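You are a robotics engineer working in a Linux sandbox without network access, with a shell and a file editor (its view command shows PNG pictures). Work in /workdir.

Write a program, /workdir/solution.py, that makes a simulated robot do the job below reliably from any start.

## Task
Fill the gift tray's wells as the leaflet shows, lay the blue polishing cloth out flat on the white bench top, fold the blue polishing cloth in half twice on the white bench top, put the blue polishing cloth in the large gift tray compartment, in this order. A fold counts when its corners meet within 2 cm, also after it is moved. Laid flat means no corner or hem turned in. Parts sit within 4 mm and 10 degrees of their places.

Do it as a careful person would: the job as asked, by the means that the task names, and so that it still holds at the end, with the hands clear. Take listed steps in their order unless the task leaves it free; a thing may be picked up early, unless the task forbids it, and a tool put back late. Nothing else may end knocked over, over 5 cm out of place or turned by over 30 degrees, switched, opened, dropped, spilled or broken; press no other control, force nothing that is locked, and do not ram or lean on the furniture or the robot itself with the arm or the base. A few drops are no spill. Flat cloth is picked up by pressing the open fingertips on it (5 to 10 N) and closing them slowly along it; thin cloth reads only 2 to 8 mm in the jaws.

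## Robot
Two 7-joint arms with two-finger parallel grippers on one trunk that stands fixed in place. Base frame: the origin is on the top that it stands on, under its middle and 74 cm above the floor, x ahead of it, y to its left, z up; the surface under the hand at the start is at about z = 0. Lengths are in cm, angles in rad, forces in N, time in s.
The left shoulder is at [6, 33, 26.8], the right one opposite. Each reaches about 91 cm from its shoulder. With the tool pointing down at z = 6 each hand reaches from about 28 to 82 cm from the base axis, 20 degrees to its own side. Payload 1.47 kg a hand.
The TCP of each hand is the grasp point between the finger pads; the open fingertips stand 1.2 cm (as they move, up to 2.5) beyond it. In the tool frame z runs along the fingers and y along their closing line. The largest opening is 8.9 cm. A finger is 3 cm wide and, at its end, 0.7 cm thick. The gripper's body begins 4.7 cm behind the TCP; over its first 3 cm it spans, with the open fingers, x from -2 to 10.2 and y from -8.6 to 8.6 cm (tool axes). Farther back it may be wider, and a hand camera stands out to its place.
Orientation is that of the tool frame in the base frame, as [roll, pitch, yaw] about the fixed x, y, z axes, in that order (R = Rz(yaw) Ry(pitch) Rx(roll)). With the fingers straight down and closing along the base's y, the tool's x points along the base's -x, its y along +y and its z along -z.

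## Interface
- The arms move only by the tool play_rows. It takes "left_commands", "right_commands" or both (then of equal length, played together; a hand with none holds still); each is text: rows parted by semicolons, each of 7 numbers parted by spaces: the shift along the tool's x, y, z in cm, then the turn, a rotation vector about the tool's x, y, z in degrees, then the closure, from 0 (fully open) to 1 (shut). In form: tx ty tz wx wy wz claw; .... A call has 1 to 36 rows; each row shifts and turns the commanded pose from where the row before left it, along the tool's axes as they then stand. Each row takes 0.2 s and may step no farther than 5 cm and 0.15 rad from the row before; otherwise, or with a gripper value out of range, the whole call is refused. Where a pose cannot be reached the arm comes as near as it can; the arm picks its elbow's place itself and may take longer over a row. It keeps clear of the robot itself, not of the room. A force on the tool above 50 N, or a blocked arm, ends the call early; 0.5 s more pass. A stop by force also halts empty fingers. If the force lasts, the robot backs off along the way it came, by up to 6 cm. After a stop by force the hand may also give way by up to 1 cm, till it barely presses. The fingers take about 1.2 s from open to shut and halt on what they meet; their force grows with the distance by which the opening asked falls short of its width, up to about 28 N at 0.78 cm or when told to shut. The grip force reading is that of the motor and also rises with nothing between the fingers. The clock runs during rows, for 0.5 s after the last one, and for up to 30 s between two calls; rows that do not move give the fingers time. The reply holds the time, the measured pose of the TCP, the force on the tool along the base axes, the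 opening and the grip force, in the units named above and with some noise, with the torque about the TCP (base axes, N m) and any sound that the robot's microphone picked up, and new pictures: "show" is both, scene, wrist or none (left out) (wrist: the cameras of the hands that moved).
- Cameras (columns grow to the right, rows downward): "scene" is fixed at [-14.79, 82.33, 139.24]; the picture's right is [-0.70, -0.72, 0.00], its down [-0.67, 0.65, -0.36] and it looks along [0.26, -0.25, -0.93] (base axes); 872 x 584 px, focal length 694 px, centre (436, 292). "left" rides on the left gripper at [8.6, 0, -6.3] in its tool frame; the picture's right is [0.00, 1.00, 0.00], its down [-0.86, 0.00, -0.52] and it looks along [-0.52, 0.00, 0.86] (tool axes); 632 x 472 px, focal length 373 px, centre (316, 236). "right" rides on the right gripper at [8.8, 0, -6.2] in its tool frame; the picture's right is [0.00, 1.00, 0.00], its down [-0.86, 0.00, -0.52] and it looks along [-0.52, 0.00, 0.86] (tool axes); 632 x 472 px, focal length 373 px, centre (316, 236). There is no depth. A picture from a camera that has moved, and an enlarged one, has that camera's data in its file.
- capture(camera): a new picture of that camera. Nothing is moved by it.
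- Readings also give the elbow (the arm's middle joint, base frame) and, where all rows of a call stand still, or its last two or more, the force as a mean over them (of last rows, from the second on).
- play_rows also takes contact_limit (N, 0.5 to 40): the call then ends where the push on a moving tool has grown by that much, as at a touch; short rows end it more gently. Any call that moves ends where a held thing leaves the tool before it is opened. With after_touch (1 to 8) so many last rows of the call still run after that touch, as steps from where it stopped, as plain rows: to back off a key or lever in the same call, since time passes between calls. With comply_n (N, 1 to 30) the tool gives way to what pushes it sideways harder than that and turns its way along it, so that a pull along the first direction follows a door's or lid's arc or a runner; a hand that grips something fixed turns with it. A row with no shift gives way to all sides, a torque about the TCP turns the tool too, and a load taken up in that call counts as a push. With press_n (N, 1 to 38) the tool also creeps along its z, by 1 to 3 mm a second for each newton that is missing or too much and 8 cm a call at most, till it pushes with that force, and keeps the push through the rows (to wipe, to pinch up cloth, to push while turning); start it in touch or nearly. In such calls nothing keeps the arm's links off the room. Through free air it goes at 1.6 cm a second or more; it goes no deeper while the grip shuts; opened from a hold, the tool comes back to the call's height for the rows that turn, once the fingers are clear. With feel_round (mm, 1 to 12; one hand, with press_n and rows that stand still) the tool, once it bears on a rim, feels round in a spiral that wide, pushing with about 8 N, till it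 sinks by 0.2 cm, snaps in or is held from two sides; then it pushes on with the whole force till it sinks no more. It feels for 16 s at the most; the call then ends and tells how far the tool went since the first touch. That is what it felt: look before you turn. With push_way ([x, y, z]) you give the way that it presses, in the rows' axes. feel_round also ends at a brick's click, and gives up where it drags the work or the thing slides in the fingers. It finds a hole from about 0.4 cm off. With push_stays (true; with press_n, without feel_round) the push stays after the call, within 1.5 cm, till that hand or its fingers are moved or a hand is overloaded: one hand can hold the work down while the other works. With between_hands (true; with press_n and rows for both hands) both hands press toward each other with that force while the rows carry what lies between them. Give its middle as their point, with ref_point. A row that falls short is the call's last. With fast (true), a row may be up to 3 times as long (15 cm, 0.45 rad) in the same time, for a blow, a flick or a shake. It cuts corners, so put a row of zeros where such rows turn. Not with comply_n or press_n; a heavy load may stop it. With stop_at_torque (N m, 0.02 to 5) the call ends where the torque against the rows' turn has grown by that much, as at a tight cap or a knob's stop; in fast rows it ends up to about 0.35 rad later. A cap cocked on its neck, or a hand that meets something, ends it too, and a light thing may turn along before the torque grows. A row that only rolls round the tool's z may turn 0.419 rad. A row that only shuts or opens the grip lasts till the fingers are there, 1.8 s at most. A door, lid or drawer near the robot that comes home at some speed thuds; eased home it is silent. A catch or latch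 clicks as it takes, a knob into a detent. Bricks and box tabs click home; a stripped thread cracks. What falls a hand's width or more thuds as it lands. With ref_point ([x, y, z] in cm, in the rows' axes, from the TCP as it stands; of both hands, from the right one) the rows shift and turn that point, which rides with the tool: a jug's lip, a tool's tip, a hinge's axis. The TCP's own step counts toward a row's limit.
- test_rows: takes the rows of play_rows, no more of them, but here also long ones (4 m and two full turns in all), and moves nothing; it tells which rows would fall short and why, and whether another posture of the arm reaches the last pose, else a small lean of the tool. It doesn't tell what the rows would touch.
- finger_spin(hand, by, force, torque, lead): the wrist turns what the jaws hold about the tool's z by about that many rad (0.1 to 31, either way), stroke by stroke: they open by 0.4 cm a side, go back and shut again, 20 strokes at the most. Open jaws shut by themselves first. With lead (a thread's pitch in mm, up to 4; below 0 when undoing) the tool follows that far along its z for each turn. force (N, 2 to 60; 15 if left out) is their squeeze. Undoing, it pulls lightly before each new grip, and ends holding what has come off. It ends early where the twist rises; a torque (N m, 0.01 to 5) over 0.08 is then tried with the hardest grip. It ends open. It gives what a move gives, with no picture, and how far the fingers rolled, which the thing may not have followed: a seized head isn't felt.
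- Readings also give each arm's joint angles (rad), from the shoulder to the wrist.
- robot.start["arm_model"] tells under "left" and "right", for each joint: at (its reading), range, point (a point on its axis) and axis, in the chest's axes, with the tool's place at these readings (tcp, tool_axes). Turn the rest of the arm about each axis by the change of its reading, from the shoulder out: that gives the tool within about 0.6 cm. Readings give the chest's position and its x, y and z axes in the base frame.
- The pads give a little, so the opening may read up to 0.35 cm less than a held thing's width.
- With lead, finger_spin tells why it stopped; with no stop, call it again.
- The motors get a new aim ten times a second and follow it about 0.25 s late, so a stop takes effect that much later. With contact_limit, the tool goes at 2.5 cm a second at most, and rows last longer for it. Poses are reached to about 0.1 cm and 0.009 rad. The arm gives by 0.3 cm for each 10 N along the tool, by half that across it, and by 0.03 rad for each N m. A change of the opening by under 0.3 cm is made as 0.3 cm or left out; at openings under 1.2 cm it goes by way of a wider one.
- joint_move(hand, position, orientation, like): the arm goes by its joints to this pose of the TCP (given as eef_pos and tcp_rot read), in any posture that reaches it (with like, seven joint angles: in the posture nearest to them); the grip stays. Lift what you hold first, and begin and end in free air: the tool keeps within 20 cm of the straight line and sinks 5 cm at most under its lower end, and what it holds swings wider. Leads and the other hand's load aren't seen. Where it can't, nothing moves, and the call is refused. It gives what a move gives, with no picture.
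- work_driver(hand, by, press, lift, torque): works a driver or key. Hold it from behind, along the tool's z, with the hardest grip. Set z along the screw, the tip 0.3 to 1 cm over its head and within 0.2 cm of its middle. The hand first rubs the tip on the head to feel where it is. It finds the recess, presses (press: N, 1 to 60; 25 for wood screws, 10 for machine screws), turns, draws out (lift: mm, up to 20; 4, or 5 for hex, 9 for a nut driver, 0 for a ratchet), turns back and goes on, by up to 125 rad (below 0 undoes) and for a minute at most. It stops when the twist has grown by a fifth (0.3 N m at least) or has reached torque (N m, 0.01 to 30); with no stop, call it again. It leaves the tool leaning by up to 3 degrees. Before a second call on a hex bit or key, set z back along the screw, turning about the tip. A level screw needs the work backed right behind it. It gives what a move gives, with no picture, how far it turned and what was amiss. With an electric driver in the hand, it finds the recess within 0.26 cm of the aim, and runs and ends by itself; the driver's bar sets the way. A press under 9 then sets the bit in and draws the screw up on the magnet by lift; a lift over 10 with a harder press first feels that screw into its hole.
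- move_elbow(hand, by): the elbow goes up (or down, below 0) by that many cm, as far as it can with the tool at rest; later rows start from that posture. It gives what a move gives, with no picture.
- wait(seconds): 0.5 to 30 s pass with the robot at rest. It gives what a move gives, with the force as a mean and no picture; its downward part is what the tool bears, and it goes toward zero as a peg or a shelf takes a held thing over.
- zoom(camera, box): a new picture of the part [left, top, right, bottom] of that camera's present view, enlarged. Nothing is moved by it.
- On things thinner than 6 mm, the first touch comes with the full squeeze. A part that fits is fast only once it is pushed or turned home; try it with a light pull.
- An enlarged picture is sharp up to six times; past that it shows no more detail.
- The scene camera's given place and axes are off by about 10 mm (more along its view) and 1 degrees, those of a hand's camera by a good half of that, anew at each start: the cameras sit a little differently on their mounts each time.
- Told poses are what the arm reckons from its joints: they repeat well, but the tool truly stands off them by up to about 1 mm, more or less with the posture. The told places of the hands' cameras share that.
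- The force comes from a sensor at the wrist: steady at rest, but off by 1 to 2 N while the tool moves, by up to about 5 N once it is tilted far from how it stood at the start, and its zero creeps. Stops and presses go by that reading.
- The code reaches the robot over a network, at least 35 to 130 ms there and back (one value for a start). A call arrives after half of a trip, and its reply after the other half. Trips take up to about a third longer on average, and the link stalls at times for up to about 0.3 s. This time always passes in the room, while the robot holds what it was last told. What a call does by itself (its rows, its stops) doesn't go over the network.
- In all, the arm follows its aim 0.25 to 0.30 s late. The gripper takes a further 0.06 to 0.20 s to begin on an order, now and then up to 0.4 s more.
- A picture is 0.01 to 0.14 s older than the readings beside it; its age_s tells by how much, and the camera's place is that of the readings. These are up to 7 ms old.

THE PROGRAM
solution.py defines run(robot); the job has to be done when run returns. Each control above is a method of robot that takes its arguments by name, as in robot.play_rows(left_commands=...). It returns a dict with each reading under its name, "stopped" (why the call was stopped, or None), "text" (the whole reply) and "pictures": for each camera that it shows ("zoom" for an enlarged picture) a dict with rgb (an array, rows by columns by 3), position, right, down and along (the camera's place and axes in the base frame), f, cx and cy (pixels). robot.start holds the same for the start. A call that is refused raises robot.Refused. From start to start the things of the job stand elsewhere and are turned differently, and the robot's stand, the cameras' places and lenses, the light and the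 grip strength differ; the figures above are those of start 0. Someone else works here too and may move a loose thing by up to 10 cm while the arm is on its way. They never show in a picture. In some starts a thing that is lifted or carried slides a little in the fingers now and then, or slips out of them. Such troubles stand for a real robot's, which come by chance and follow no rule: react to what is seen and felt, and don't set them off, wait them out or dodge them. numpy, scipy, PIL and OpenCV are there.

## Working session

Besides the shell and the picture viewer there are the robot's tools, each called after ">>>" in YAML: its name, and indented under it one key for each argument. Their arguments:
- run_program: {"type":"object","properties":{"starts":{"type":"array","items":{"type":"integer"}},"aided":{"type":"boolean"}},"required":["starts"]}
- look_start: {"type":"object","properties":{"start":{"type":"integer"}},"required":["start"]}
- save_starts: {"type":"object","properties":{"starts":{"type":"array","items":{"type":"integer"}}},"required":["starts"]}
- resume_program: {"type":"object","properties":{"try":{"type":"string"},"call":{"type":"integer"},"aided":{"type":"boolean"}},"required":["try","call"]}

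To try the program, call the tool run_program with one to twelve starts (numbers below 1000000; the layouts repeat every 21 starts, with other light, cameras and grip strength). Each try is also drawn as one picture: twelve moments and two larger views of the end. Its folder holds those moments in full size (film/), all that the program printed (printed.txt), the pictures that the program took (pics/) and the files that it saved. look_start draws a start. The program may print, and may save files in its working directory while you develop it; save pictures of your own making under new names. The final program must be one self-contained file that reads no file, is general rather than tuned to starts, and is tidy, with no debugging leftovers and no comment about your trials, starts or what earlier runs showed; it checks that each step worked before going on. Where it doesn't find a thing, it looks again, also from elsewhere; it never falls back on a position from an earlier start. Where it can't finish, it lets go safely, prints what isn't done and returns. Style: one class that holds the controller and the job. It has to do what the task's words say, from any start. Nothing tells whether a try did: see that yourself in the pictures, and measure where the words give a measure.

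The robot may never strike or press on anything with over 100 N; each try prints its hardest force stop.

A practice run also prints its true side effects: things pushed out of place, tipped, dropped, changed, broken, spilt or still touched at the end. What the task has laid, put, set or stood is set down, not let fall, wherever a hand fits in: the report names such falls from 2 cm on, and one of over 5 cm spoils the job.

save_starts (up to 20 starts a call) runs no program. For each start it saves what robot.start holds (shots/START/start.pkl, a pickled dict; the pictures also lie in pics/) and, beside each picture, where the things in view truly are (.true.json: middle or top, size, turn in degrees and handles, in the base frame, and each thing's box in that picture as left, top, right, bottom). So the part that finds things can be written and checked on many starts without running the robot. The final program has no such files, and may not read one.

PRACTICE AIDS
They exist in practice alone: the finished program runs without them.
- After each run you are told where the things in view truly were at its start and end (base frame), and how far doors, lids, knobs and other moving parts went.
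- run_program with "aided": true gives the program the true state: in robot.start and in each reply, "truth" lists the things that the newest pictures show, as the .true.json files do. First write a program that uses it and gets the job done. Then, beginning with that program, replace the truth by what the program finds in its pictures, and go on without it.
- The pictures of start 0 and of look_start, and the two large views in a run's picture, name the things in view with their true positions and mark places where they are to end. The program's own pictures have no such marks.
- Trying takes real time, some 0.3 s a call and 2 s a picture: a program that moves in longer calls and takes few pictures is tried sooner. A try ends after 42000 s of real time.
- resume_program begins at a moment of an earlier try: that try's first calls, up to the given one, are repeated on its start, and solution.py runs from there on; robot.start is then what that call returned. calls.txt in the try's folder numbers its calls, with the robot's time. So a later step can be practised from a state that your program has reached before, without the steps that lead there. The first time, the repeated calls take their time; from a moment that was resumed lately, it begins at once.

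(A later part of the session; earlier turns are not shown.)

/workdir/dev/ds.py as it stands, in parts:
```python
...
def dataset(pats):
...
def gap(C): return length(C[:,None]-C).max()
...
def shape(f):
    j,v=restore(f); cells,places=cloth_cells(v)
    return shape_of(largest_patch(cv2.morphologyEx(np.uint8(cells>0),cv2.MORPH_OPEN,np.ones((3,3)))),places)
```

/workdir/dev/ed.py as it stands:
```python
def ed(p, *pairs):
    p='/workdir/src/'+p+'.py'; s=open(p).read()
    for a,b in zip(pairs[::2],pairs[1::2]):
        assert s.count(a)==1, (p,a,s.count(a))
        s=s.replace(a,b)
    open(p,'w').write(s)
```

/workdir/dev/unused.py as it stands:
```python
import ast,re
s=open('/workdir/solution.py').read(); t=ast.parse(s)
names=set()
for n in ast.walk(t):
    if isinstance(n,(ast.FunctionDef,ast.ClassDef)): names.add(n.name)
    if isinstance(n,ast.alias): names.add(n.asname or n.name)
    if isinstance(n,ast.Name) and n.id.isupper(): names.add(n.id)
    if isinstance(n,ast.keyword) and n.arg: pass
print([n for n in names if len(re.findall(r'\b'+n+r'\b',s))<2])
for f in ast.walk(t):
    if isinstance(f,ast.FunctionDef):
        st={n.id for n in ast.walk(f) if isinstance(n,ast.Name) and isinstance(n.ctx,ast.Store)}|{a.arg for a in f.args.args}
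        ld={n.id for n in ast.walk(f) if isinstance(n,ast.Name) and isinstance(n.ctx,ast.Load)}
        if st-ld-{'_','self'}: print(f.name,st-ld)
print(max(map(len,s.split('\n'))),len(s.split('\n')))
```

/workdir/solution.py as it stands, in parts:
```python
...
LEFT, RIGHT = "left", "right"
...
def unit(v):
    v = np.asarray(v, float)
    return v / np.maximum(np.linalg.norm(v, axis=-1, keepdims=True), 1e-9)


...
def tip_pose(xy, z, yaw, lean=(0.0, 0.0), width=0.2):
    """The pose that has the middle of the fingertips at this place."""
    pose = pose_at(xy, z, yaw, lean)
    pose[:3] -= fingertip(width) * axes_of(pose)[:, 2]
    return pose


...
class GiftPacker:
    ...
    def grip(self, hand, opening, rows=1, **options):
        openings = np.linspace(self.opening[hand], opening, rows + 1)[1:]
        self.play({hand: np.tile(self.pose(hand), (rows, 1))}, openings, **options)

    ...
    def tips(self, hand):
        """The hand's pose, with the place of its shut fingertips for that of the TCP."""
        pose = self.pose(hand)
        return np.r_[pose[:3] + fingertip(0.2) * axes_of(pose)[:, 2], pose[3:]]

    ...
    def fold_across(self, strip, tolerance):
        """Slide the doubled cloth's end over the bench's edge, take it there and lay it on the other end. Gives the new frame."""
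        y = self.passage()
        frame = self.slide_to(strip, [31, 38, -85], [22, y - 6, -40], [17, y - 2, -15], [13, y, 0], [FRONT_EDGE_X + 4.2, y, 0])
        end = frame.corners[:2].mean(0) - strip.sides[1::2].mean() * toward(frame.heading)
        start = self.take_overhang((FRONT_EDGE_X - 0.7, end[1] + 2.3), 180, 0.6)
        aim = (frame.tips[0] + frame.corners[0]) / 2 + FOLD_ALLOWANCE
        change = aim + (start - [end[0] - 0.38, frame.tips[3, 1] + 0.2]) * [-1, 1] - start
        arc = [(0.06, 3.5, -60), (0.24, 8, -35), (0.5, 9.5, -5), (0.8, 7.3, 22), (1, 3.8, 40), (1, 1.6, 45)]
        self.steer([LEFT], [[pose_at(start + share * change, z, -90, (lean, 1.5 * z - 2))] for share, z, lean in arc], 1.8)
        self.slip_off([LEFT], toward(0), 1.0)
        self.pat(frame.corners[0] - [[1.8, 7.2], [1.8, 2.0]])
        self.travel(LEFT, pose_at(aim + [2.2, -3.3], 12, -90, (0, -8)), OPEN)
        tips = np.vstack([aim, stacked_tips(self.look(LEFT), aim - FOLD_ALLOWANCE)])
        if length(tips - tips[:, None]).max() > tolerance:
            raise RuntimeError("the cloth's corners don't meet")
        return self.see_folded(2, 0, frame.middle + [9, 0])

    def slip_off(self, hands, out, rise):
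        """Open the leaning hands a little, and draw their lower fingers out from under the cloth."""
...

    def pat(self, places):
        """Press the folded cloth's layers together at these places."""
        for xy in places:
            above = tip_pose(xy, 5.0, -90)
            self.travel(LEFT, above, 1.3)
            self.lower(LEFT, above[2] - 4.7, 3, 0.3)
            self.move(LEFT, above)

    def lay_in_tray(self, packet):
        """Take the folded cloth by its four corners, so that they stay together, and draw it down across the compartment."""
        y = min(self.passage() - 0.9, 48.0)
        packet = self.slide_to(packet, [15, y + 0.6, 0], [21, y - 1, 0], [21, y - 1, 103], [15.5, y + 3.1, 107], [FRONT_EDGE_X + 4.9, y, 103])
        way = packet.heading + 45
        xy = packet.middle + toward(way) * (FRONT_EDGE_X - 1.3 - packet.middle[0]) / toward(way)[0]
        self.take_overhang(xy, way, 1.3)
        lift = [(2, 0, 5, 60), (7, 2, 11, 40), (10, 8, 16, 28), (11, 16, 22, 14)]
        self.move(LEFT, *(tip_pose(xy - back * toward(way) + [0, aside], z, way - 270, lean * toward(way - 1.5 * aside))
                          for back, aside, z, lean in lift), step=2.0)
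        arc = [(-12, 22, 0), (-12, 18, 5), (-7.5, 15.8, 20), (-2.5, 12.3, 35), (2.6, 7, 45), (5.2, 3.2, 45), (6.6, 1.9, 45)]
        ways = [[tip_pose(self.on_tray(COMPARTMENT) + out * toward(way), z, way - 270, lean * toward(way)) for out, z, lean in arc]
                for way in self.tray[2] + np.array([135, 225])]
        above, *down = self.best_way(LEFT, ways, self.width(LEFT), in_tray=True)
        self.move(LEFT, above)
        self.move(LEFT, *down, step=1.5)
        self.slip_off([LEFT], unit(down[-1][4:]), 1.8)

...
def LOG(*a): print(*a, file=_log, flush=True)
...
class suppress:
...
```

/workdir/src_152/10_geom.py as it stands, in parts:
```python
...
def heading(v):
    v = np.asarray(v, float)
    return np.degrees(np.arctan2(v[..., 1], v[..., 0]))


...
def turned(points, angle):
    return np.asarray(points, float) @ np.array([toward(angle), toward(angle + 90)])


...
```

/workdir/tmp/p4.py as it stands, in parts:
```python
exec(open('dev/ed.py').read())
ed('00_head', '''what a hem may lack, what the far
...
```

```bash
cd /workdir; grep -v "^    " runs/153_start246/log.txt | cut -c1-175 | sed -n 1,52p; python3 - <<'E'
exec(open('/workdir/dev/ds.py').read())
np.set_printoptions(precision=1,floatmode='fixed',sign=' ')
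A=[]
for r in dataset(['14[4-9]_*','136_*']):
    if not hasattr(r,'tray') or not hasattr(r,'edge2') or gap(r.tray)>3 or r.par!='shsh': continue
    row=[]
    for k in('bench','edge2','tray'):
        C=getattr(r,k); c=shape(getattr(r,k+'_f')); w=heading(C[:,:2].mean(0)-c.middle); row.append(np.c_[turned(C[:,:2]-C[:,:2].mean(0),-w),C[:,2]-C[0,2]])
    A.append(row); print(r.name,*[x[:,0] for x in row],'|',*[x[:,1] for x in row[::2]],'z',row[2][:,2],'%.1f'%gap(r.tray))
A=np.array(A); np.set_printoptions(precision=2); print(A.mean(0).transpose(0,2,1).reshape(3,-1)); print(A.std(0).transpose(0,2,1).reshape(3,-1))
E
```

```text
#1 cap left probe
CLOTH [[22.0, 57.2, 0.1], [22.4, 57.6, 0.7], [22.0, 57.2, 2.0], [22.0, 56.4, 0.1]] open 0.26 top 2.0
#2 [3s t=1083] pat>travel>move l [ 20.16  50.01   7.56 -89.93  -0.32   0.29] z=7.56 F=[0.  0.3 0.1] M=[-1.  1.  3.] w=1.32,g=0.2 q3,7=-0.1,0.8
#3 [10s t=1087] pat>lower l [ 20.24  50.     2.84 -89.87  -0.09   0.4 ] z=2.84 F=[-0.1  0.1  1.7] M=[-3.  0.  2.] w=1.32,g=0.0 q3,7=-0.1,0.8
#4 [13s t=1088] pat>move l [ 20.14  49.93   7.49 -89.87  -0.02  -0.11] z=7.49 F=[ 0.1  0.1 -0.1] M=[0. 1. 1.] w=1.32,g=0.0 q3,7=-0.1,0.8
#5 [14s t=1089] pat>travel>move l [ 20.18  55.2    7.48 -89.82   0.03   0.11] z=7.48 F=[ 0.2  0.1 -0.1] M=[0. 3. 3.] w=1.32,g=0.1 q3,7=-0.2,0.7
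#6 [21s t=1093] pat>lower l [ 20.17  55.2    2.9  -89.93   0.03   0.  ] z=2.9 F=[0.2 0.4 1.1] M=[-4.  2.  3.] w=1.32,g=0.1 q3,7=-0.2,0.7
#7 [24s t=1094] pat>move l [ 20.23  55.15   7.51 -89.93   0.03  -0.11] z=7.51 F=[0.1 0.2 0.1] M=[0. 2. 2.] w=1.32,g=0.1 q3,7=-0.2,0.7
#8 cap left probe
CLOTH [[22.1, 57.2, 0.1], [22.4, 57.8, 0.6], [22.1, 57.4, 1.6], [22.0, 56.5, 0.1]] open 0.26 top 1.7
#9 [27s t=1096] see_cloth>go_home>travel>move l [  32.08   57.96   23.97 -135.2     0.47    0.01] z=23.97 F=[0.2 0.1 0.1] M=[0. 2. 2.] w=1.32,g=0.1 q3,7=-0.2,0.1
#10 [28s t=1098] see_cloth>look_from>travel>move l [ 14.92  57.19  31.94 -89.86  -0.46 -10.09] z=31.94 F=[0.  0.1 0.1] M=[0. 0. 2.] w=8.88,g=0.0 q3,7=-0.2,0.6
#12 cap left see_folded>see_cloth>look_from>look
CLOTH [[22.1, 57.2, 0.1], [22.4, 57.8, 0.6], [22.1, 57.4, 1.6], [22.0, 56.5, 0.1]] open 0.26 top 1.7
#13 [31s t=1102] see_cloth>go_home>travel>move l [  32.02   58.06   23.96 -134.79    0.31    0.02] z=23.96 F=[-0.1 -0.1  0. ] M=[ 4. -2.  3.] w=8.88,g=0.0 q3,7=-0.2,0.1
#14 [32s t=1103] see_folded>see_cloth>go_home l [  32.05   57.97   23.98 -135.08    0.06    0.1 ] z=23.98 F=[0.  0.1 0.3] M=[2. 1. 3.] w=8.88,g=0.0 q3,7=-0.0,0.0
FRAME area 0.27 mid [15.92 50.1 ] h 2 sides [14.97 14.8  15.   14.65] skew 0.8 stray 1.0 blunt [0.36 0.99 0.04 0.56]
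#15 cap left probe
CLOTH [[22.1, 57.2, 0.1], [22.4, 57.8, 0.6], [22.1, 57.4, 1.6], [22.0, 56.5, 0.1]] open 0.26 top 1.7
#16 [35s t=1105] slide_to>slide>travel>move l [ 16.34  49.91   4.87 164.86  15.24  -4.22] z=4.87 F=[0.3 0.2 0. ] M=[-2.  5.  4.] w=5.01,g=0.0 q3,7=-0.1,-0.7
#17 [42s t=1108] lay_in_tray>slide_to>slide>lower l [ 16.36  49.96   2.82 164.85  15.21  -4.33] z=2.82 F=[0.  0.  1.9] M=[1. 0. 4.] w=5.01,g=0.2 q3,7=-0.1,-0.7
#18 [68s t=1116] lay_in_tray>slide_to>slide l [ 15.58  51.94   2.65 -90.3   -0.63  14.1 ] z=2.65 F=[ 3.3 -1.7 13.6] M=[  8. -29.  -5.] w=5.13,g=2.4 q3,7=-0.3,0.3
#19 [71s t=1117] lay_in_tray>slide_to>slide l [ 15.37  51.76   3.71 -90.14   0.35  14.38] z=3.71 F=[0.1 0.2 0. ] M=[0. 2. 2.] w=5.01,g=0.0 q3,7=-0.3,0.4
#20 [72s t=1118] slide_to>slide>lift_off>steer l [ 16.05  51.94   6.99 -90.02  16.94  21.23] z=6.99 F=[0.  0.1 0. ] M=[1. 0. 3.] w=5.01,g=0.1 q3,7=-0.1,0.6
#21 [74s t=1121] see_cloth>go_home>travel>move l [  31.99   57.91   24.07 -135.31   -0.06    0.06] z=24.07 F=[-0.1  0.1  0.1] M=[ 2. -2.  2.] w=5.01,g=0.0 q3,7=-0.1,0.1
#22 [75s t=1123] see_cloth>look_from>travel>move l [ 18.82  54.99  32.   -89.71  -0.04  -9.97] z=32.0 F=[0.4 0.3 0.3] M=[-3.  7.  3.] w=8.88,g=0.0 q3,7=-0.0,0.6
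#24 cap left lay_in_tray>slide_to>see_folded>see_cloth>look_from>look
CLOTH [[8.2, 57.0, 0.1], [7.5, 57.3, 0.5], [7.4, 56.3, 1.8], [8.9, 57.0, 0.1]] open 0.26 top 1.8
#25 [79s t=1127] see_cloth>go_home>travel>move l [  31.87   57.99   24.06 -134.97   -0.23   -0.18] z=24.06 F=[0.  0.2 0.3] M=[-1.  1.  2.] w=8.88,g=0.1 q3,7=-0.1,0.1
FRAME area 0.27 mid [15.53 51.58] h 101 sides [14.56 15.01 14.86 14.82] skew 0.9 stray 1.3 blunt [0.62 1.27 0.18 0.28]
#26 [80s t=1130] slide_to>slide>travel>move l [ 15.64  52.12   4.95 -92.51   0.57  13.8 ] z=4.95 F=[0.1 0.3 0.2] M=[-1.  1.  3.] w=5.01,g=0.1 q3,7=-0.3,0.4
#27 [85s t=1133] lay_in_tray>slide_to>slide>lower l [ 15.65  52.16   2.75 -92.52   0.7   13.79] z=2.75 F=[ 0.1 -0.2  1.4] M=[5. 5. 2.] w=5.01,g=0.1 q3,7=-0.3,0.3
#28 [97s t=1136] lay_in_tray>slide_to>slide l [  0.52  48.85   2.83 -90.     0.03  23.49] z=2.83 F=[1.4 0.5 4. ] M=[3. 0. 1.] w=5.01,g=0.7 q3,7=-0.6,0.0
#29 [100s t=1137] lay_in_tray>slide_to>slide l [  0.43  48.75   4.28 -89.92   0.16  23.09] z=4.28 F=[0.1 0.1 0.1] M=[1. 2. 1.] w=5.01,g=0.1 q3,7=-0.6,0.0
#30 [101s t=1140] slide_to>slide>lift_off>steer l [  1.    48.83   6.82 -89.79  17.14  28.85] z=6.82 F=[0.2 0.4 0.1] M=[-2.  3.  2.] w=5.01,g=0.0 q3,7=-0.4,0.3
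#31 [103s t=1142] see_cloth>go_home>travel>move l [  32.11   57.98   24.08 -135.08    0.15   -0.15] z=24.08 F=[0.2 0.2 0.1] M=[0. 4. 2.] w=5.01,g=0.0 q3,7=-0.1,0.1
#32 [105s t=1145] see_cloth>look_from>travel>move l [  3.83  55.03  31.87 -89.95  -0.2   -9.8 ] z=31.87 F=[-0.1  0.1  0. ] M=[ 1. -1.  2.] w=8.88,g=0.1 q3,7=-0.3,0.3
#34 cap left lay_in_tray>slide_to>see_folded>see_cloth>look_from>look
CLOTH [[-7.1, 52.9, -0.5], [-7.8, 53.0, -0.2], [-8.1, 52.1, 1.3], [-6.2, 52.8, -0.5]] open 0.26 top 1.8
#35 [109s t=1149] see_cloth>go_home>travel>move l [  31.83   58.09   24.05 -134.91   -0.02   -0.15] z=24.05 F=[0.1 0.  0. ] M=[3. 2. 2.] w=8.88,g=0.1 q3,7=-0.1,0.1
FRAME area 0.27 mid [ 0.53 47.8 ] h 104 sides [14.62 14.99 14.62 15.02] skew 0.7 stray 1.3 blunt [1.   1.33 0.23 0.26]
#36 cap left lay_in_tray>t2>probe
CLOTH [[-7.1, 52.9, -0.5], [-7.8, 53.0, -0.2], [-8.1, 52.1, 1.3], [-6.2, 52.8, -0.5]] open 0.26 top 1.8
#37 [112s t=1152] t2>take_overhang>travel>move l [ -13.43   56.17    9.27 -120.8   -51.48   30.86] z=9.27 F=[ 0.  -0.3  0.7] M=[10. 10.  4.] w=6.0,g=0.2 q3,7=-2.2,-1.0
#38 [114s t=1155] lay_in_tray>t2>take_overhang>move l [ -13.52   56.27    1.53 -121.01  -66.59   40.21] z=1.53 F=[-0.1 -0.1  0.2] M=[5. 3. 4.] w=6.0,g=0.1 q3,7=-2.4,-1.0
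#39 [116s t=1158] lay_in_tray>t2>take_overhang l [  -7.81   52.75    0.64 -121.22  -67.07   40.18] z=0.64 F=[-0.1 -0.1  0.1] M=[4. 2. 4.] w=6.0,g=0.0 q3,7=-2.4,-1.0
#40 [153s t=1166] lay_in_tray>t2>take_overhang>grip l [  -8.16   52.81    0.61 -120.74  -66.79   40.09] z=0.61 F=[-6.3  0.1  0.2] M=[ 1. 14.  1.] w=0.45,g=8.5 q3,7=-2.4,-1.0
#41 [159s t=1167] lay_in_tray>t2>take_overhang>grip l [  -8.16   52.81    0.61 -120.74  -66.79   40.09] z=0.61 F=[-6.4  0.1  0.2] M=[ 0. 12.  2.] w=0.45,g=8.6 q3,7=-2.4,-1.0
#42 cap left lay_in_tray>t2>probe
CLOTH [[-7.1, 52.8, 0.3], [-8.0, 53.0, 0.7], [-8.4, 52.1, 0.7], [-6.5, 52.9, 0.1]] open 0.27 top 1.8
#43 [184s t=1172] lay_in_tray>move l [   3.6    62.27   24.61 -121.15   -8.15   11.54] z=24.61 F=[ 0.1  0.2 -0.1] M=[1. 3. 1.] w=0.36,g=6.1 q3,7=-0.6,-0.5
#44 [193s t=1174] lay_in_tray>move l [  18.98   62.05   24.56 -132.22   -0.22   -0.19] z=24.56 F=[ 0.1 -0.1 -0.1] M=[3. 1. 2.] w=0.36,g=5.5 q3,7=-0.2,-0.2
136_100 [-0.6  0.2  0.0  0.4] [-0.8 -0.0  0.2  0.6] [-0.4  0.5 -0.3  0.2] | [-0.5 -0.6  1.0  0.1] [-0.8 -0.8  1.0  0.6] z [ 0.0  0.0  0.5  0.8] 2.0
136_103 [-0.2  0.1  0.2 -0.1] [-0.3 -0.1  0.2  0.2] [-0.0  0.2 -0.0 -0.1] | [-0.6 -0.1  0.6  0.1] [-0.9 -0.5  0.6  0.8] z [ 0.0  0.0  0.5  1.0] 1.9
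136_105 [-0.0 -0.3  0.4 -0.1] [-0.2 -0.3  0.6 -0.0] [ 0.1 -0.2  0.4 -0.3] | [-0.2 -0.3  0.3  0.2] [-0.4 -0.3  0.4  0.3] z [ 0.0  0.1  0.1  0.2] 0.9
136_106 [ 0.1 -0.2 -0.0  0.1] [-0.1 -0.2  0.0  0.3] [ 0.3 -0.1 -0.1 -0.2] | [-0.2  0.5 -0.2 -0.1] [-0.3  0.3 -0.0  0.1] z [ 0.0  0.1  0.6  0.9] 1.1
136_107 [-0.0 -0.1  0.1  0.0] [-0.2 -0.2  0.2  0.1] [ 0.2  0.1 -0.0 -0.3] | [-0.4 -0.5  0.8  0.1] [-0.7 -0.6  0.4  0.9] z [ 0.0  0.1  0.5  1.3] 2.1
136_108 [ 0.1  0.5  0.0 -0.6] [-0.1  0.5  0.1 -0.5] [ 0.0  0.6  0.1 -0.8] | [-0.0  0.3  0.2 -0.4] [ 0.0  0.2  0.0 -0.2] z [ 0.0  0.3  0.2  0.5] 1.5
136_111 [-0.4  0.1 -0.1  0.3] [-0.4 -0.1  0.0  0.5] [-0.2  0.2 -0.2  0.1] | [ 0.1 -0.2  0.2 -0.1] [-0.0 -0.2  0.2  0.1] z [ 0.0  0.1  0.6  1.0] 1.0
136_99 [-0.3  0.4  0.0 -0.1] [-0.8  0.5  0.1  0.2] [-0.1  0.3  0.1 -0.2] | [ 0.3  0.4 -0.4 -0.3] [-0.0  0.1 -0.3  0.2] z [ 0.0  0.6  0.6  0.6] 0.7
146_112 [-0.2 -0.2  0.3  0.0] [-0.3 -0.3  0.5  0.2] [ 0.1 -0.1  0.2 -0.2] | [ 0.3  0.4 -0.4 -0.4] [ 0.2  0.2 -0.5  0.1] z [ 0.0  0.1  0.5  0.6] 0.9
146_113 [-0.2 -0.2  0.4  0.0] [-0.7 -0.2  0.7  0.2] [-0.1 -0.2  0.4 -0.1] | [ 0.3  0.4 -0.3 -0.4] [ 0.1  0.3 -0.2 -0.2] z [ 0.0  0.3  0.8  0.7] 1.0
146_114 [-1.1  0.3  0.5  0.3] [-1.0  0.2  0.4  0.4] [-0.8  0.5  0.3  0.0] | [-0.0 -0.0 -0.1  0.1] [-0.4 -0.3 -0.1  0.7] z [ 0.0  0.2  0.4  1.2] 1.8
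146_115 [-0.1 -0.1  0.1  0.1] [-0.3 -0.1  0.2  0.3] [ 0.1 -0.1  0.0 -0.0] | [-0.1 -0.0 -0.2  0.3] [-0.3 -0.1 -0.1  0.4] z [ 0.0  0.0  0.7  0.7] 1.0
146_116 [ 0.2  0.0 -0.1 -0.1] [ 0.1 -0.0 -0.1  0.1] [ 0.3  0.2 -0.3 -0.2] | [ 0.4 -0.1 -0.4 -0.0] [ 0.4 -0.1 -0.4  0.1] z [ 0.0  0.0  0.4  0.3] 1.1
146_121 [-0.8  0.1  0.4  0.3] [-1.0  0.1  0.3  0.6] [-0.3  0.2  0.1  0.0] | [-0.4  0.2  0.1  0.2] [-0.8 -0.1  0.2  0.7] z [ 0.0  0.1  0.1  0.4] 1.6
147_124 [-0.7  0.0  0.4  0.2] [-1.0  0.0  0.3  0.7] [-0.5 -0.1  0.1  0.4] | [ 0.3  0.1  0.1 -0.6] [-0.2 -0.3  0.1  0.3] z [ 0.0  0.2  0.1  0.6] 1.2
147_126 [-0.3  0.3  0.1 -0.2] [-0.6  0.2  0.3  0.1] [ 0.0  0.2  0.0 -0.2] | [ 0.2  0.1 -0.2 -0.2] [-0.1 -0.2 -0.0  0.3] z [ 0.0  0.2  0.9  0.8] 0.9
147_127 [-0.4 -0.3  0.2  0.5] [-0.5 -0.3  0.2  0.7] [-0.1 -0.3 -0.1  0.4] | [ 0.2  0.4 -0.3 -0.3] [ 0.0  0.2 -0.1 -0.1] z [ 0.0  0.1  0.9  1.1] 1.2
147_130 [-1.6  0.3  0.8  0.5] [-1.4  0.1  0.7  0.6] [-1.3  0.6  0.5  0.3] | [ 0.6  0.5 -0.2 -0.9] [ 0.3  0.1 -0.4 -0.0] z [ 0.0  0.8  1.2  1.9] 2.5
147_132 [-0.2  0.4  0.0 -0.2] [-0.3  0.5  0.0 -0.2] [-0.0  0.4  0.0 -0.4] | [ 0.0  0.5 -0.2 -0.4] [ 0.0  0.2 -0.2 -0.1] z [ 0.0  0.2  0.2  0.8] 1.1
147_135 [-0.1 -0.0  0.0  0.1] [-0.2 -0.1  0.0  0.2] [-0.0  0.1 -0.1  0.0] | [-0.1  0.5 -0.1 -0.3] [-0.1  0.2 -0.1  0.0] z [ 0.0  0.0  0.1  0.2] 0.4
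149_136 [-0.3 -0.3  0.2  0.4] [-0.5 -0.3  0.4  0.4] [-0.2 -0.2  0.2  0.1] | [-0.1  0.4 -0.3 -0.0] [-0.1  0.4 -0.4  0.1] z [ 0.0  0.2  0.6  1.1] 1.1
149_137 [-0.4  0.2  0.3 -0.2] [-0.7  0.2  0.4  0.1] [-0.2  0.1  0.3 -0.2] | [ 0.0  0.2  0.0 -0.2] [-0.2 -0.1 -0.1  0.5] z [ 0.0  0.1  0.8  0.7] 1.0
149_138 [-0.4 -0.0  0.2  0.3] [-0.4 -0.3  0.2  0.5] [-0.2 -0.1  0.2  0.2] | [-0.1  0.3  0.0 -0.2] [-0.3  0.0  0.0  0.3] z [ 0.0  0.0  0.8  0.8] 1.1
149_139 [-0.0  0.1  0.4 -0.5] [-0.1  0.1  0.3 -0.2] [ 0.2  0.2  0.2 -0.6] | [ 0.4  0.2 -0.2 -0.3] [ 0.3  0.1 -0.4 -0.0] z [ 0.0  0.1  0.0  0.4] 0.9
149_141 [-0.3 -0.1  0.4  0.1] [-0.5 -0.2  0.4  0.3] [-0.0 -0.2  0.2 -0.0] | [ 0.5  0.5 -0.2 -0.8] [ 0.1  0.1 -0.3  0.1] z [ 0.0  0.1  0.6  0.5] 0.7
149_142 [-0.2 -0.1  0.3  0.0] [-0.6 -0.1  0.4  0.3] [ 0.0 -0.2  0.2 -0.1] | [ 0.6  0.9 -0.6 -0.8] [ 0.4  0.4 -0.4 -0.4] z [ 0.0  0.3  0.5  0.5] 1.0
149_143 [-0.7 -0.0  0.3  0.5] [-0.8 -0.1  0.2  0.7] [-0.4 -0.1  0.2  0.4] | [-0.1  0.0  0.3 -0.2] [-0.2 -0.2  0.2  0.2] z [ 0.0  0.1  0.1  0.2] 0.9
149_144 [-1.0  0.1  0.5  0.4] [-1.0  0.1  0.4  0.5] [-0.6  0.2  0.3  0.2] | [-0.2  0.4  0.1 -0.3] [-0.5  0.1  0.2  0.2] z [ 0.0  0.1  0.2  0.4] 1.2
149_145 [-0.2  0.3 -0.0 -0.0] [-0.4  0.3 -0.1  0.1] [-0.1  0.3 -0.0 -0.2] | [ 0.8  0.6 -0.8 -0.6] [ 0.6  0.4 -0.8 -0.2] z [ 0.0  0.2 -0.2  0.6] 1.4
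149_146 [-0.4 -0.1  0.1  0.5] [-0.6 -0.3  0.2  0.6] [-0.0 -0.2  0.0  0.2] | [ 0.3  0.4 -0.1 -0.6] [-0.1  0.1 -0.0 -0.0] z [ 0.0  0.0  0.7  1.2] 1.3
149_147 [-0.4 -0.1  0.2  0.4] [-0.6 -0.3  0.3  0.5] [-0.2 -0.1  0.0  0.2] | [ 0.4  0.0 -0.1 -0.4] [ 0.1  0.0 -0.2  0.0] z [ 0.0  0.0  0.7  0.9] 1.0
[[-0.36  0.04  0.21  0.11  0.08  0.21 -0.04 -0.25  0.00  0.10  0.43  0.67]
 [-0.52 -0.02  0.26  0.28 -0.17 -0.01 -0.02  0.20  0.00  0.14  0.57  0.99]
 [-0.14  0.09  0.10 -0.05 -0.13 -0.01 -0.05  0.19  0.00  0.15  0.47  0.74]]
[[ 0.37  0.22  0.20  0.27  0.34  0.32  0.37  0.31  0.00  0.15  0.33  0.35]
 [ 0.33  0.24  0.19  0.29  0.33  0.31  0.35  0.31  0.00  0.27  0.45  0.47]
 [ 0.32  0.24  0.18  0.27  0.36  0.29  0.36  0.31  0.00  0.17  0.31  0.37]]
```

```bash
cd /workdir; python3 - <<'E'
exec(open('dev/ed.py').read())
ed('70_fold','''    def pat(self, places):''','''    def pat(self, places, yaw):''',
'''above = tip_pose(xy, 5.0, -90)''','''above = tip_pose(xy, 5.0, yaw)''',
'''[[1.8, 7.2], [1.8, 2.0]])''','''[[1.8, 7.2], [1.8, 2.0]], -90)''',
'''so that they stay together, and draw it down across the compartment."""''','''so that they stay together, draw it down across the compartment and pat them down."""''',
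'''        self.slip_off([LEFT], unit(down[-1][4:]), 1.8)''','''        grip = self.tips(LEFT)
        self.slip_off([LEFT], unit(down[-1][4:]), 1.8)
        with suppress(RuntimeError):
            self.pat([grip[:2]], grip[3])''')
E
cat src/[0-8]*.py > solution.py; python3 -m py_compile solution.py; python3 dev/unused.py; cp solution.py tmp/clean_154.py; rm -rf src_154; cp -r src src_154; diff tmp/clean_152.py solution.py; grep -c "truth\|LOG\|pickle" solution.py; awk '{ if (length>m) m=length } END {print m}' solution.py
```

```text
['__init__']
150 1691
60a61
>                "pot": [[2.0, 2.0], [2.6, 2.0], [3.0, 1.3]],
410a412,419
> def lid_outward(sightings, place):
>     """A pot's fitted place, end for end if need be: its lid's outline is alike from both ends, but from below its body hides the middle."""
>     axis = Rotation.from_euler("yz", place[3:], degrees=True).apply([0, 0, 1])
>     lid = place[:3] + 0.9 * axis
>     votes = [np.sign(under(view.red, to_pixels(view, lid)) - 0.15) * unit(view.origin - lid) @ axis for view, _ in sightings]
>     return place if sum(votes) > 0 else np.r_[lid + 0.9 * axis, 180 - place[3], place[4] + 180]
> 
> 
802,803c811,813
<             shape = PARTS[kind]
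<             for pixels in outlines(*part_colour(view, kind), convex=kind != "phial"):
---
>             shape, (colour, least) = PARTS[kind], part_colour(view, kind)
>             levels = [least, 1.25 * least] if kind == "pot" else [least]  # the tray's lining is nearly as red as the pot's lid
>             for pixels in (pixels for level in levels for pixels in outlines(colour, level, convex=kind != "phial")):
806c816,817
<                 if not (self.in_sight(view, xy) and 0.12 < area(flat) / shape.width ** 2 < 2.0 and stands_out(view, kind, pixels)):
---
>                 likely = self.in_sight(view, xy) and 0.12 < area(flat) / shape.width ** 2 < 2.0 and stands_out(view, kind, pixels)
>                 if not likely or any(part.kind == kind and length(part.xy - xy) < 1.5 for part in found):
913c924,925
<         return SimpleNamespace(width=PARTS[kind].width, xy=fit.x[:2], z=fit.x[2], tilt=fit.x[3], turn=fit.x[4])
---
>         place = lid_outward(sightings[-4:], fit.x) if kind == "pot" else fit.x
>         return SimpleNamespace(width=PARTS[kind].width, xy=place[:2], z=place[2], tilt=place[3], turn=place[4])
1584c1596
<         self.pat(frame.corners[0] - [[1.8, 7.2], [1.8, 2.0]])
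---
>         self.pat(frame.corners[0] - [[1.8, 7.2], [1.8, 2.0]], -90)
1600c1612
<     def pat(self, places):
---
>     def pat(self, places, yaw):
1603c1615
<             above = tip_pose(xy, 5.0, -90)
---
>             above = tip_pose(xy, 5.0, yaw)
1609c1621
<         """Take the folded cloth by its four corners, so that they stay together, and draw it down across the compartment."""
---
>         """Take the folded cloth by its four corners, so that they stay together, draw it down across the compartment and pat them down."""
1623a1636
>         grip = self.tips(LEFT)
1624a1638,1639
>         with suppress(RuntimeError):
>             self.pat([grip[:2]], grip[3])
0
150
```

>>> run_program:
  starts: [247,248]

```text
start 247: the program ran to its end; ended at 1087 s after 527 calls; force stops 0; side effects: none; picture: runs/154_start247/film.png
truly, at the start (base frame, cm): gift tray middle [16.3, 73.0, 1.1], turned -93.0 degrees; napkin ring middle [37.5, 50.2, 1.4], turned -75.0 degrees; thimble middle [35.0, 39.5, 1.4], turned -111.0 degrees; napkin ring middle [25.9, 58.0, 1.4], turned -98.0 degrees; pill pot middle [29.4, 51.1, 1.6], turned -95.0 degrees; polish phial middle [38.1, 60.3, 2.6], turned -76.0 degrees; brooch mount middle [20.4, 88.4, 1.3], turned -129.0 degrees; blue polishing cloth middle [19.5, 44.7, 1.6], its own corners [[13.7, 49.4, 0.1], [9.6, 43.4, 1.0], [29.2, 41.0, 0.1], [22.7, 53.4, 0.1]], 26% lying open; white bench top top [29.6, 19.2, 0.0], turned -90.0 degrees; large gift tray compartment top [10.0, 73.3, 0.4], turned -93.0 degrees; yellow t-shirt middle [19.9, -7.1, 3.2], its own corners (two of the hem, then the upper outer ends) [[12.0, -7.5, 0.1], [19.2, -6.7, 0.1], [24.8, -16.9, 0.1], [14.4, 0.6, 0.1]],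 the middle of its top edge [28.3, -9.3, 0.5], 20% lying open
truly, at the end (base frame, cm): gift tray middle [16.3, 72.9, 1.1], turned -93.0 degrees; napkin ring middle [22.5, 66.1, 1.9], turned -74.0 degrees; thimble middle [23.0, 72.5, 1.9], turned -125.0 degrees; napkin ring middle [23.2, 78.9, 1.9], turned -128.0 degrees; pill pot middle [29.3, 78.7, 2.1], turned 175.0 degrees; polish phial middle [29.0, 72.2, 3.1], turned -91.0 degrees; brooch mount middle [28.6, 65.8, 1.8], turned -93.0 degrees; blue polishing cloth middle [11.1, 73.3, 1.3], its own corners [[4.3, 79.5, 0.6], [5.0, 80.0, 0.6], [3.4, 79.5, 1.3], [3.5, 79.9, 1.1]], 25% lying open; white bench top top [29.6, 19.2, 0.0], turned -90.0 degrees; large gift tray compartment top [10.1, 73.3, 0.4], turned -93.0 degrees; yellow t-shirt middle [19.9, -7.1, 3.2], its own corners (two of the hem, then the upper outer ends) [[12.0, -7.5, 0.1], [19.2, -6.7, 0.1], [24.8, -16.9, 0.1], [14.4, 0.6, 0.1]], the middle of its top edge [28.3, -9.3, 0.5], 20% lying open; leaflet middle [51.7, 71.3, 13.3], turned -92.0 degrees

start 248: the program ran to its end; ended at 786 s after 408 calls; force stops 0; side effects: none; picture: runs/154_start248/film.png
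truly, at the start (base frame, cm): gift tray middle [15.7, 77.0, 1.1], turned -93.0 degrees; napkin ring middle [45.7, 46.1, 1.4], turned -96.0 degrees; thimble middle [33.4, 24.6, 1.4], turned -91.0 degrees; napkin ring middle [30.7, 56.6, 1.4], turned -63.0 degrees; pill pot middle [37.7, 43.9, 1.6], turned -99.0 degrees; polish phial middle [39.3, 59.9, 2.6], turned -77.0 degrees; brooch mount middle [25.5, 94.2, 1.3], turned -112.0 degrees; blue polishing cloth middle [19.5, 44.7, 1.6], its own corners [[13.6, 49.4, 0.1], [9.6, 43.4, 1.0], [29.2, 41.0, 0.1], [22.7, 53.4, 0.1]], 26% lying open; white bench top top [29.6, 19.2, 0.0], turned -90.0 degrees; large gift tray compartment top [9.5, 77.3, 0.4], turned -93.0 degrees; yellow t-shirt middle [19.9, -7.1, 3.2], its own corners (two of the hem, then the upper outer ends) [[12.0, -7.5, 0.1], [19.2, -6.7, 0.1], [24.8, -16.9, 0.1], [14.4, 0.6, 0.1]], the middle of its top edge [28.3, -9.3, 0.5], 20% lying open
truly, at the end (base frame, cm): gift tray middle [15.8, 76.9, 1.1], turned -93.0 degrees; napkin ring middle [22.7, 82.9, 1.9], turned 174.0 degrees; thimble middle [22.3, 76.5, 1.9], turned -106.0 degrees; napkin ring middle [22.1, 70.2, 1.9], turned -92.0 degrees; pill pot middle [28.8, 82.6, 2.1], turned 156.0 degrees; polish phial middle [28.5, 76.2, 3.1], turned -63.0 degrees; brooch mount middle [28.2, 69.8, 1.8], turned -93.0 degrees; blue polishing cloth middle [9.7, 78.3, 1.2], its own corners [[3.9, 71.0, 0.7], [3.4, 71.0, 0.6], [3.2, 70.8, 1.2], [2.2, 71.5, 1.3]], 24% lying open; white bench top top [29.6, 19.2, 0.0], turned -90.0 degrees; large gift tray compartment top [9.5, 77.2, 0.4], turned -93.0 degrees; yellow t-shirt middle [19.9, -7.1, 3.2], its own corners (two of the hem, then the upper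 outer ends) [[12.0, -7.5, 0.1], [19.2, -6.7, 0.1], [24.8, -16.9, 0.1], [14.4, 0.6, 0.1]], the middle of its top edge [28.3, -9.3, 0.5], 20% lying open; leaflet middle [52.6, 74.1, 13.3], turned -91.0 degrees
```

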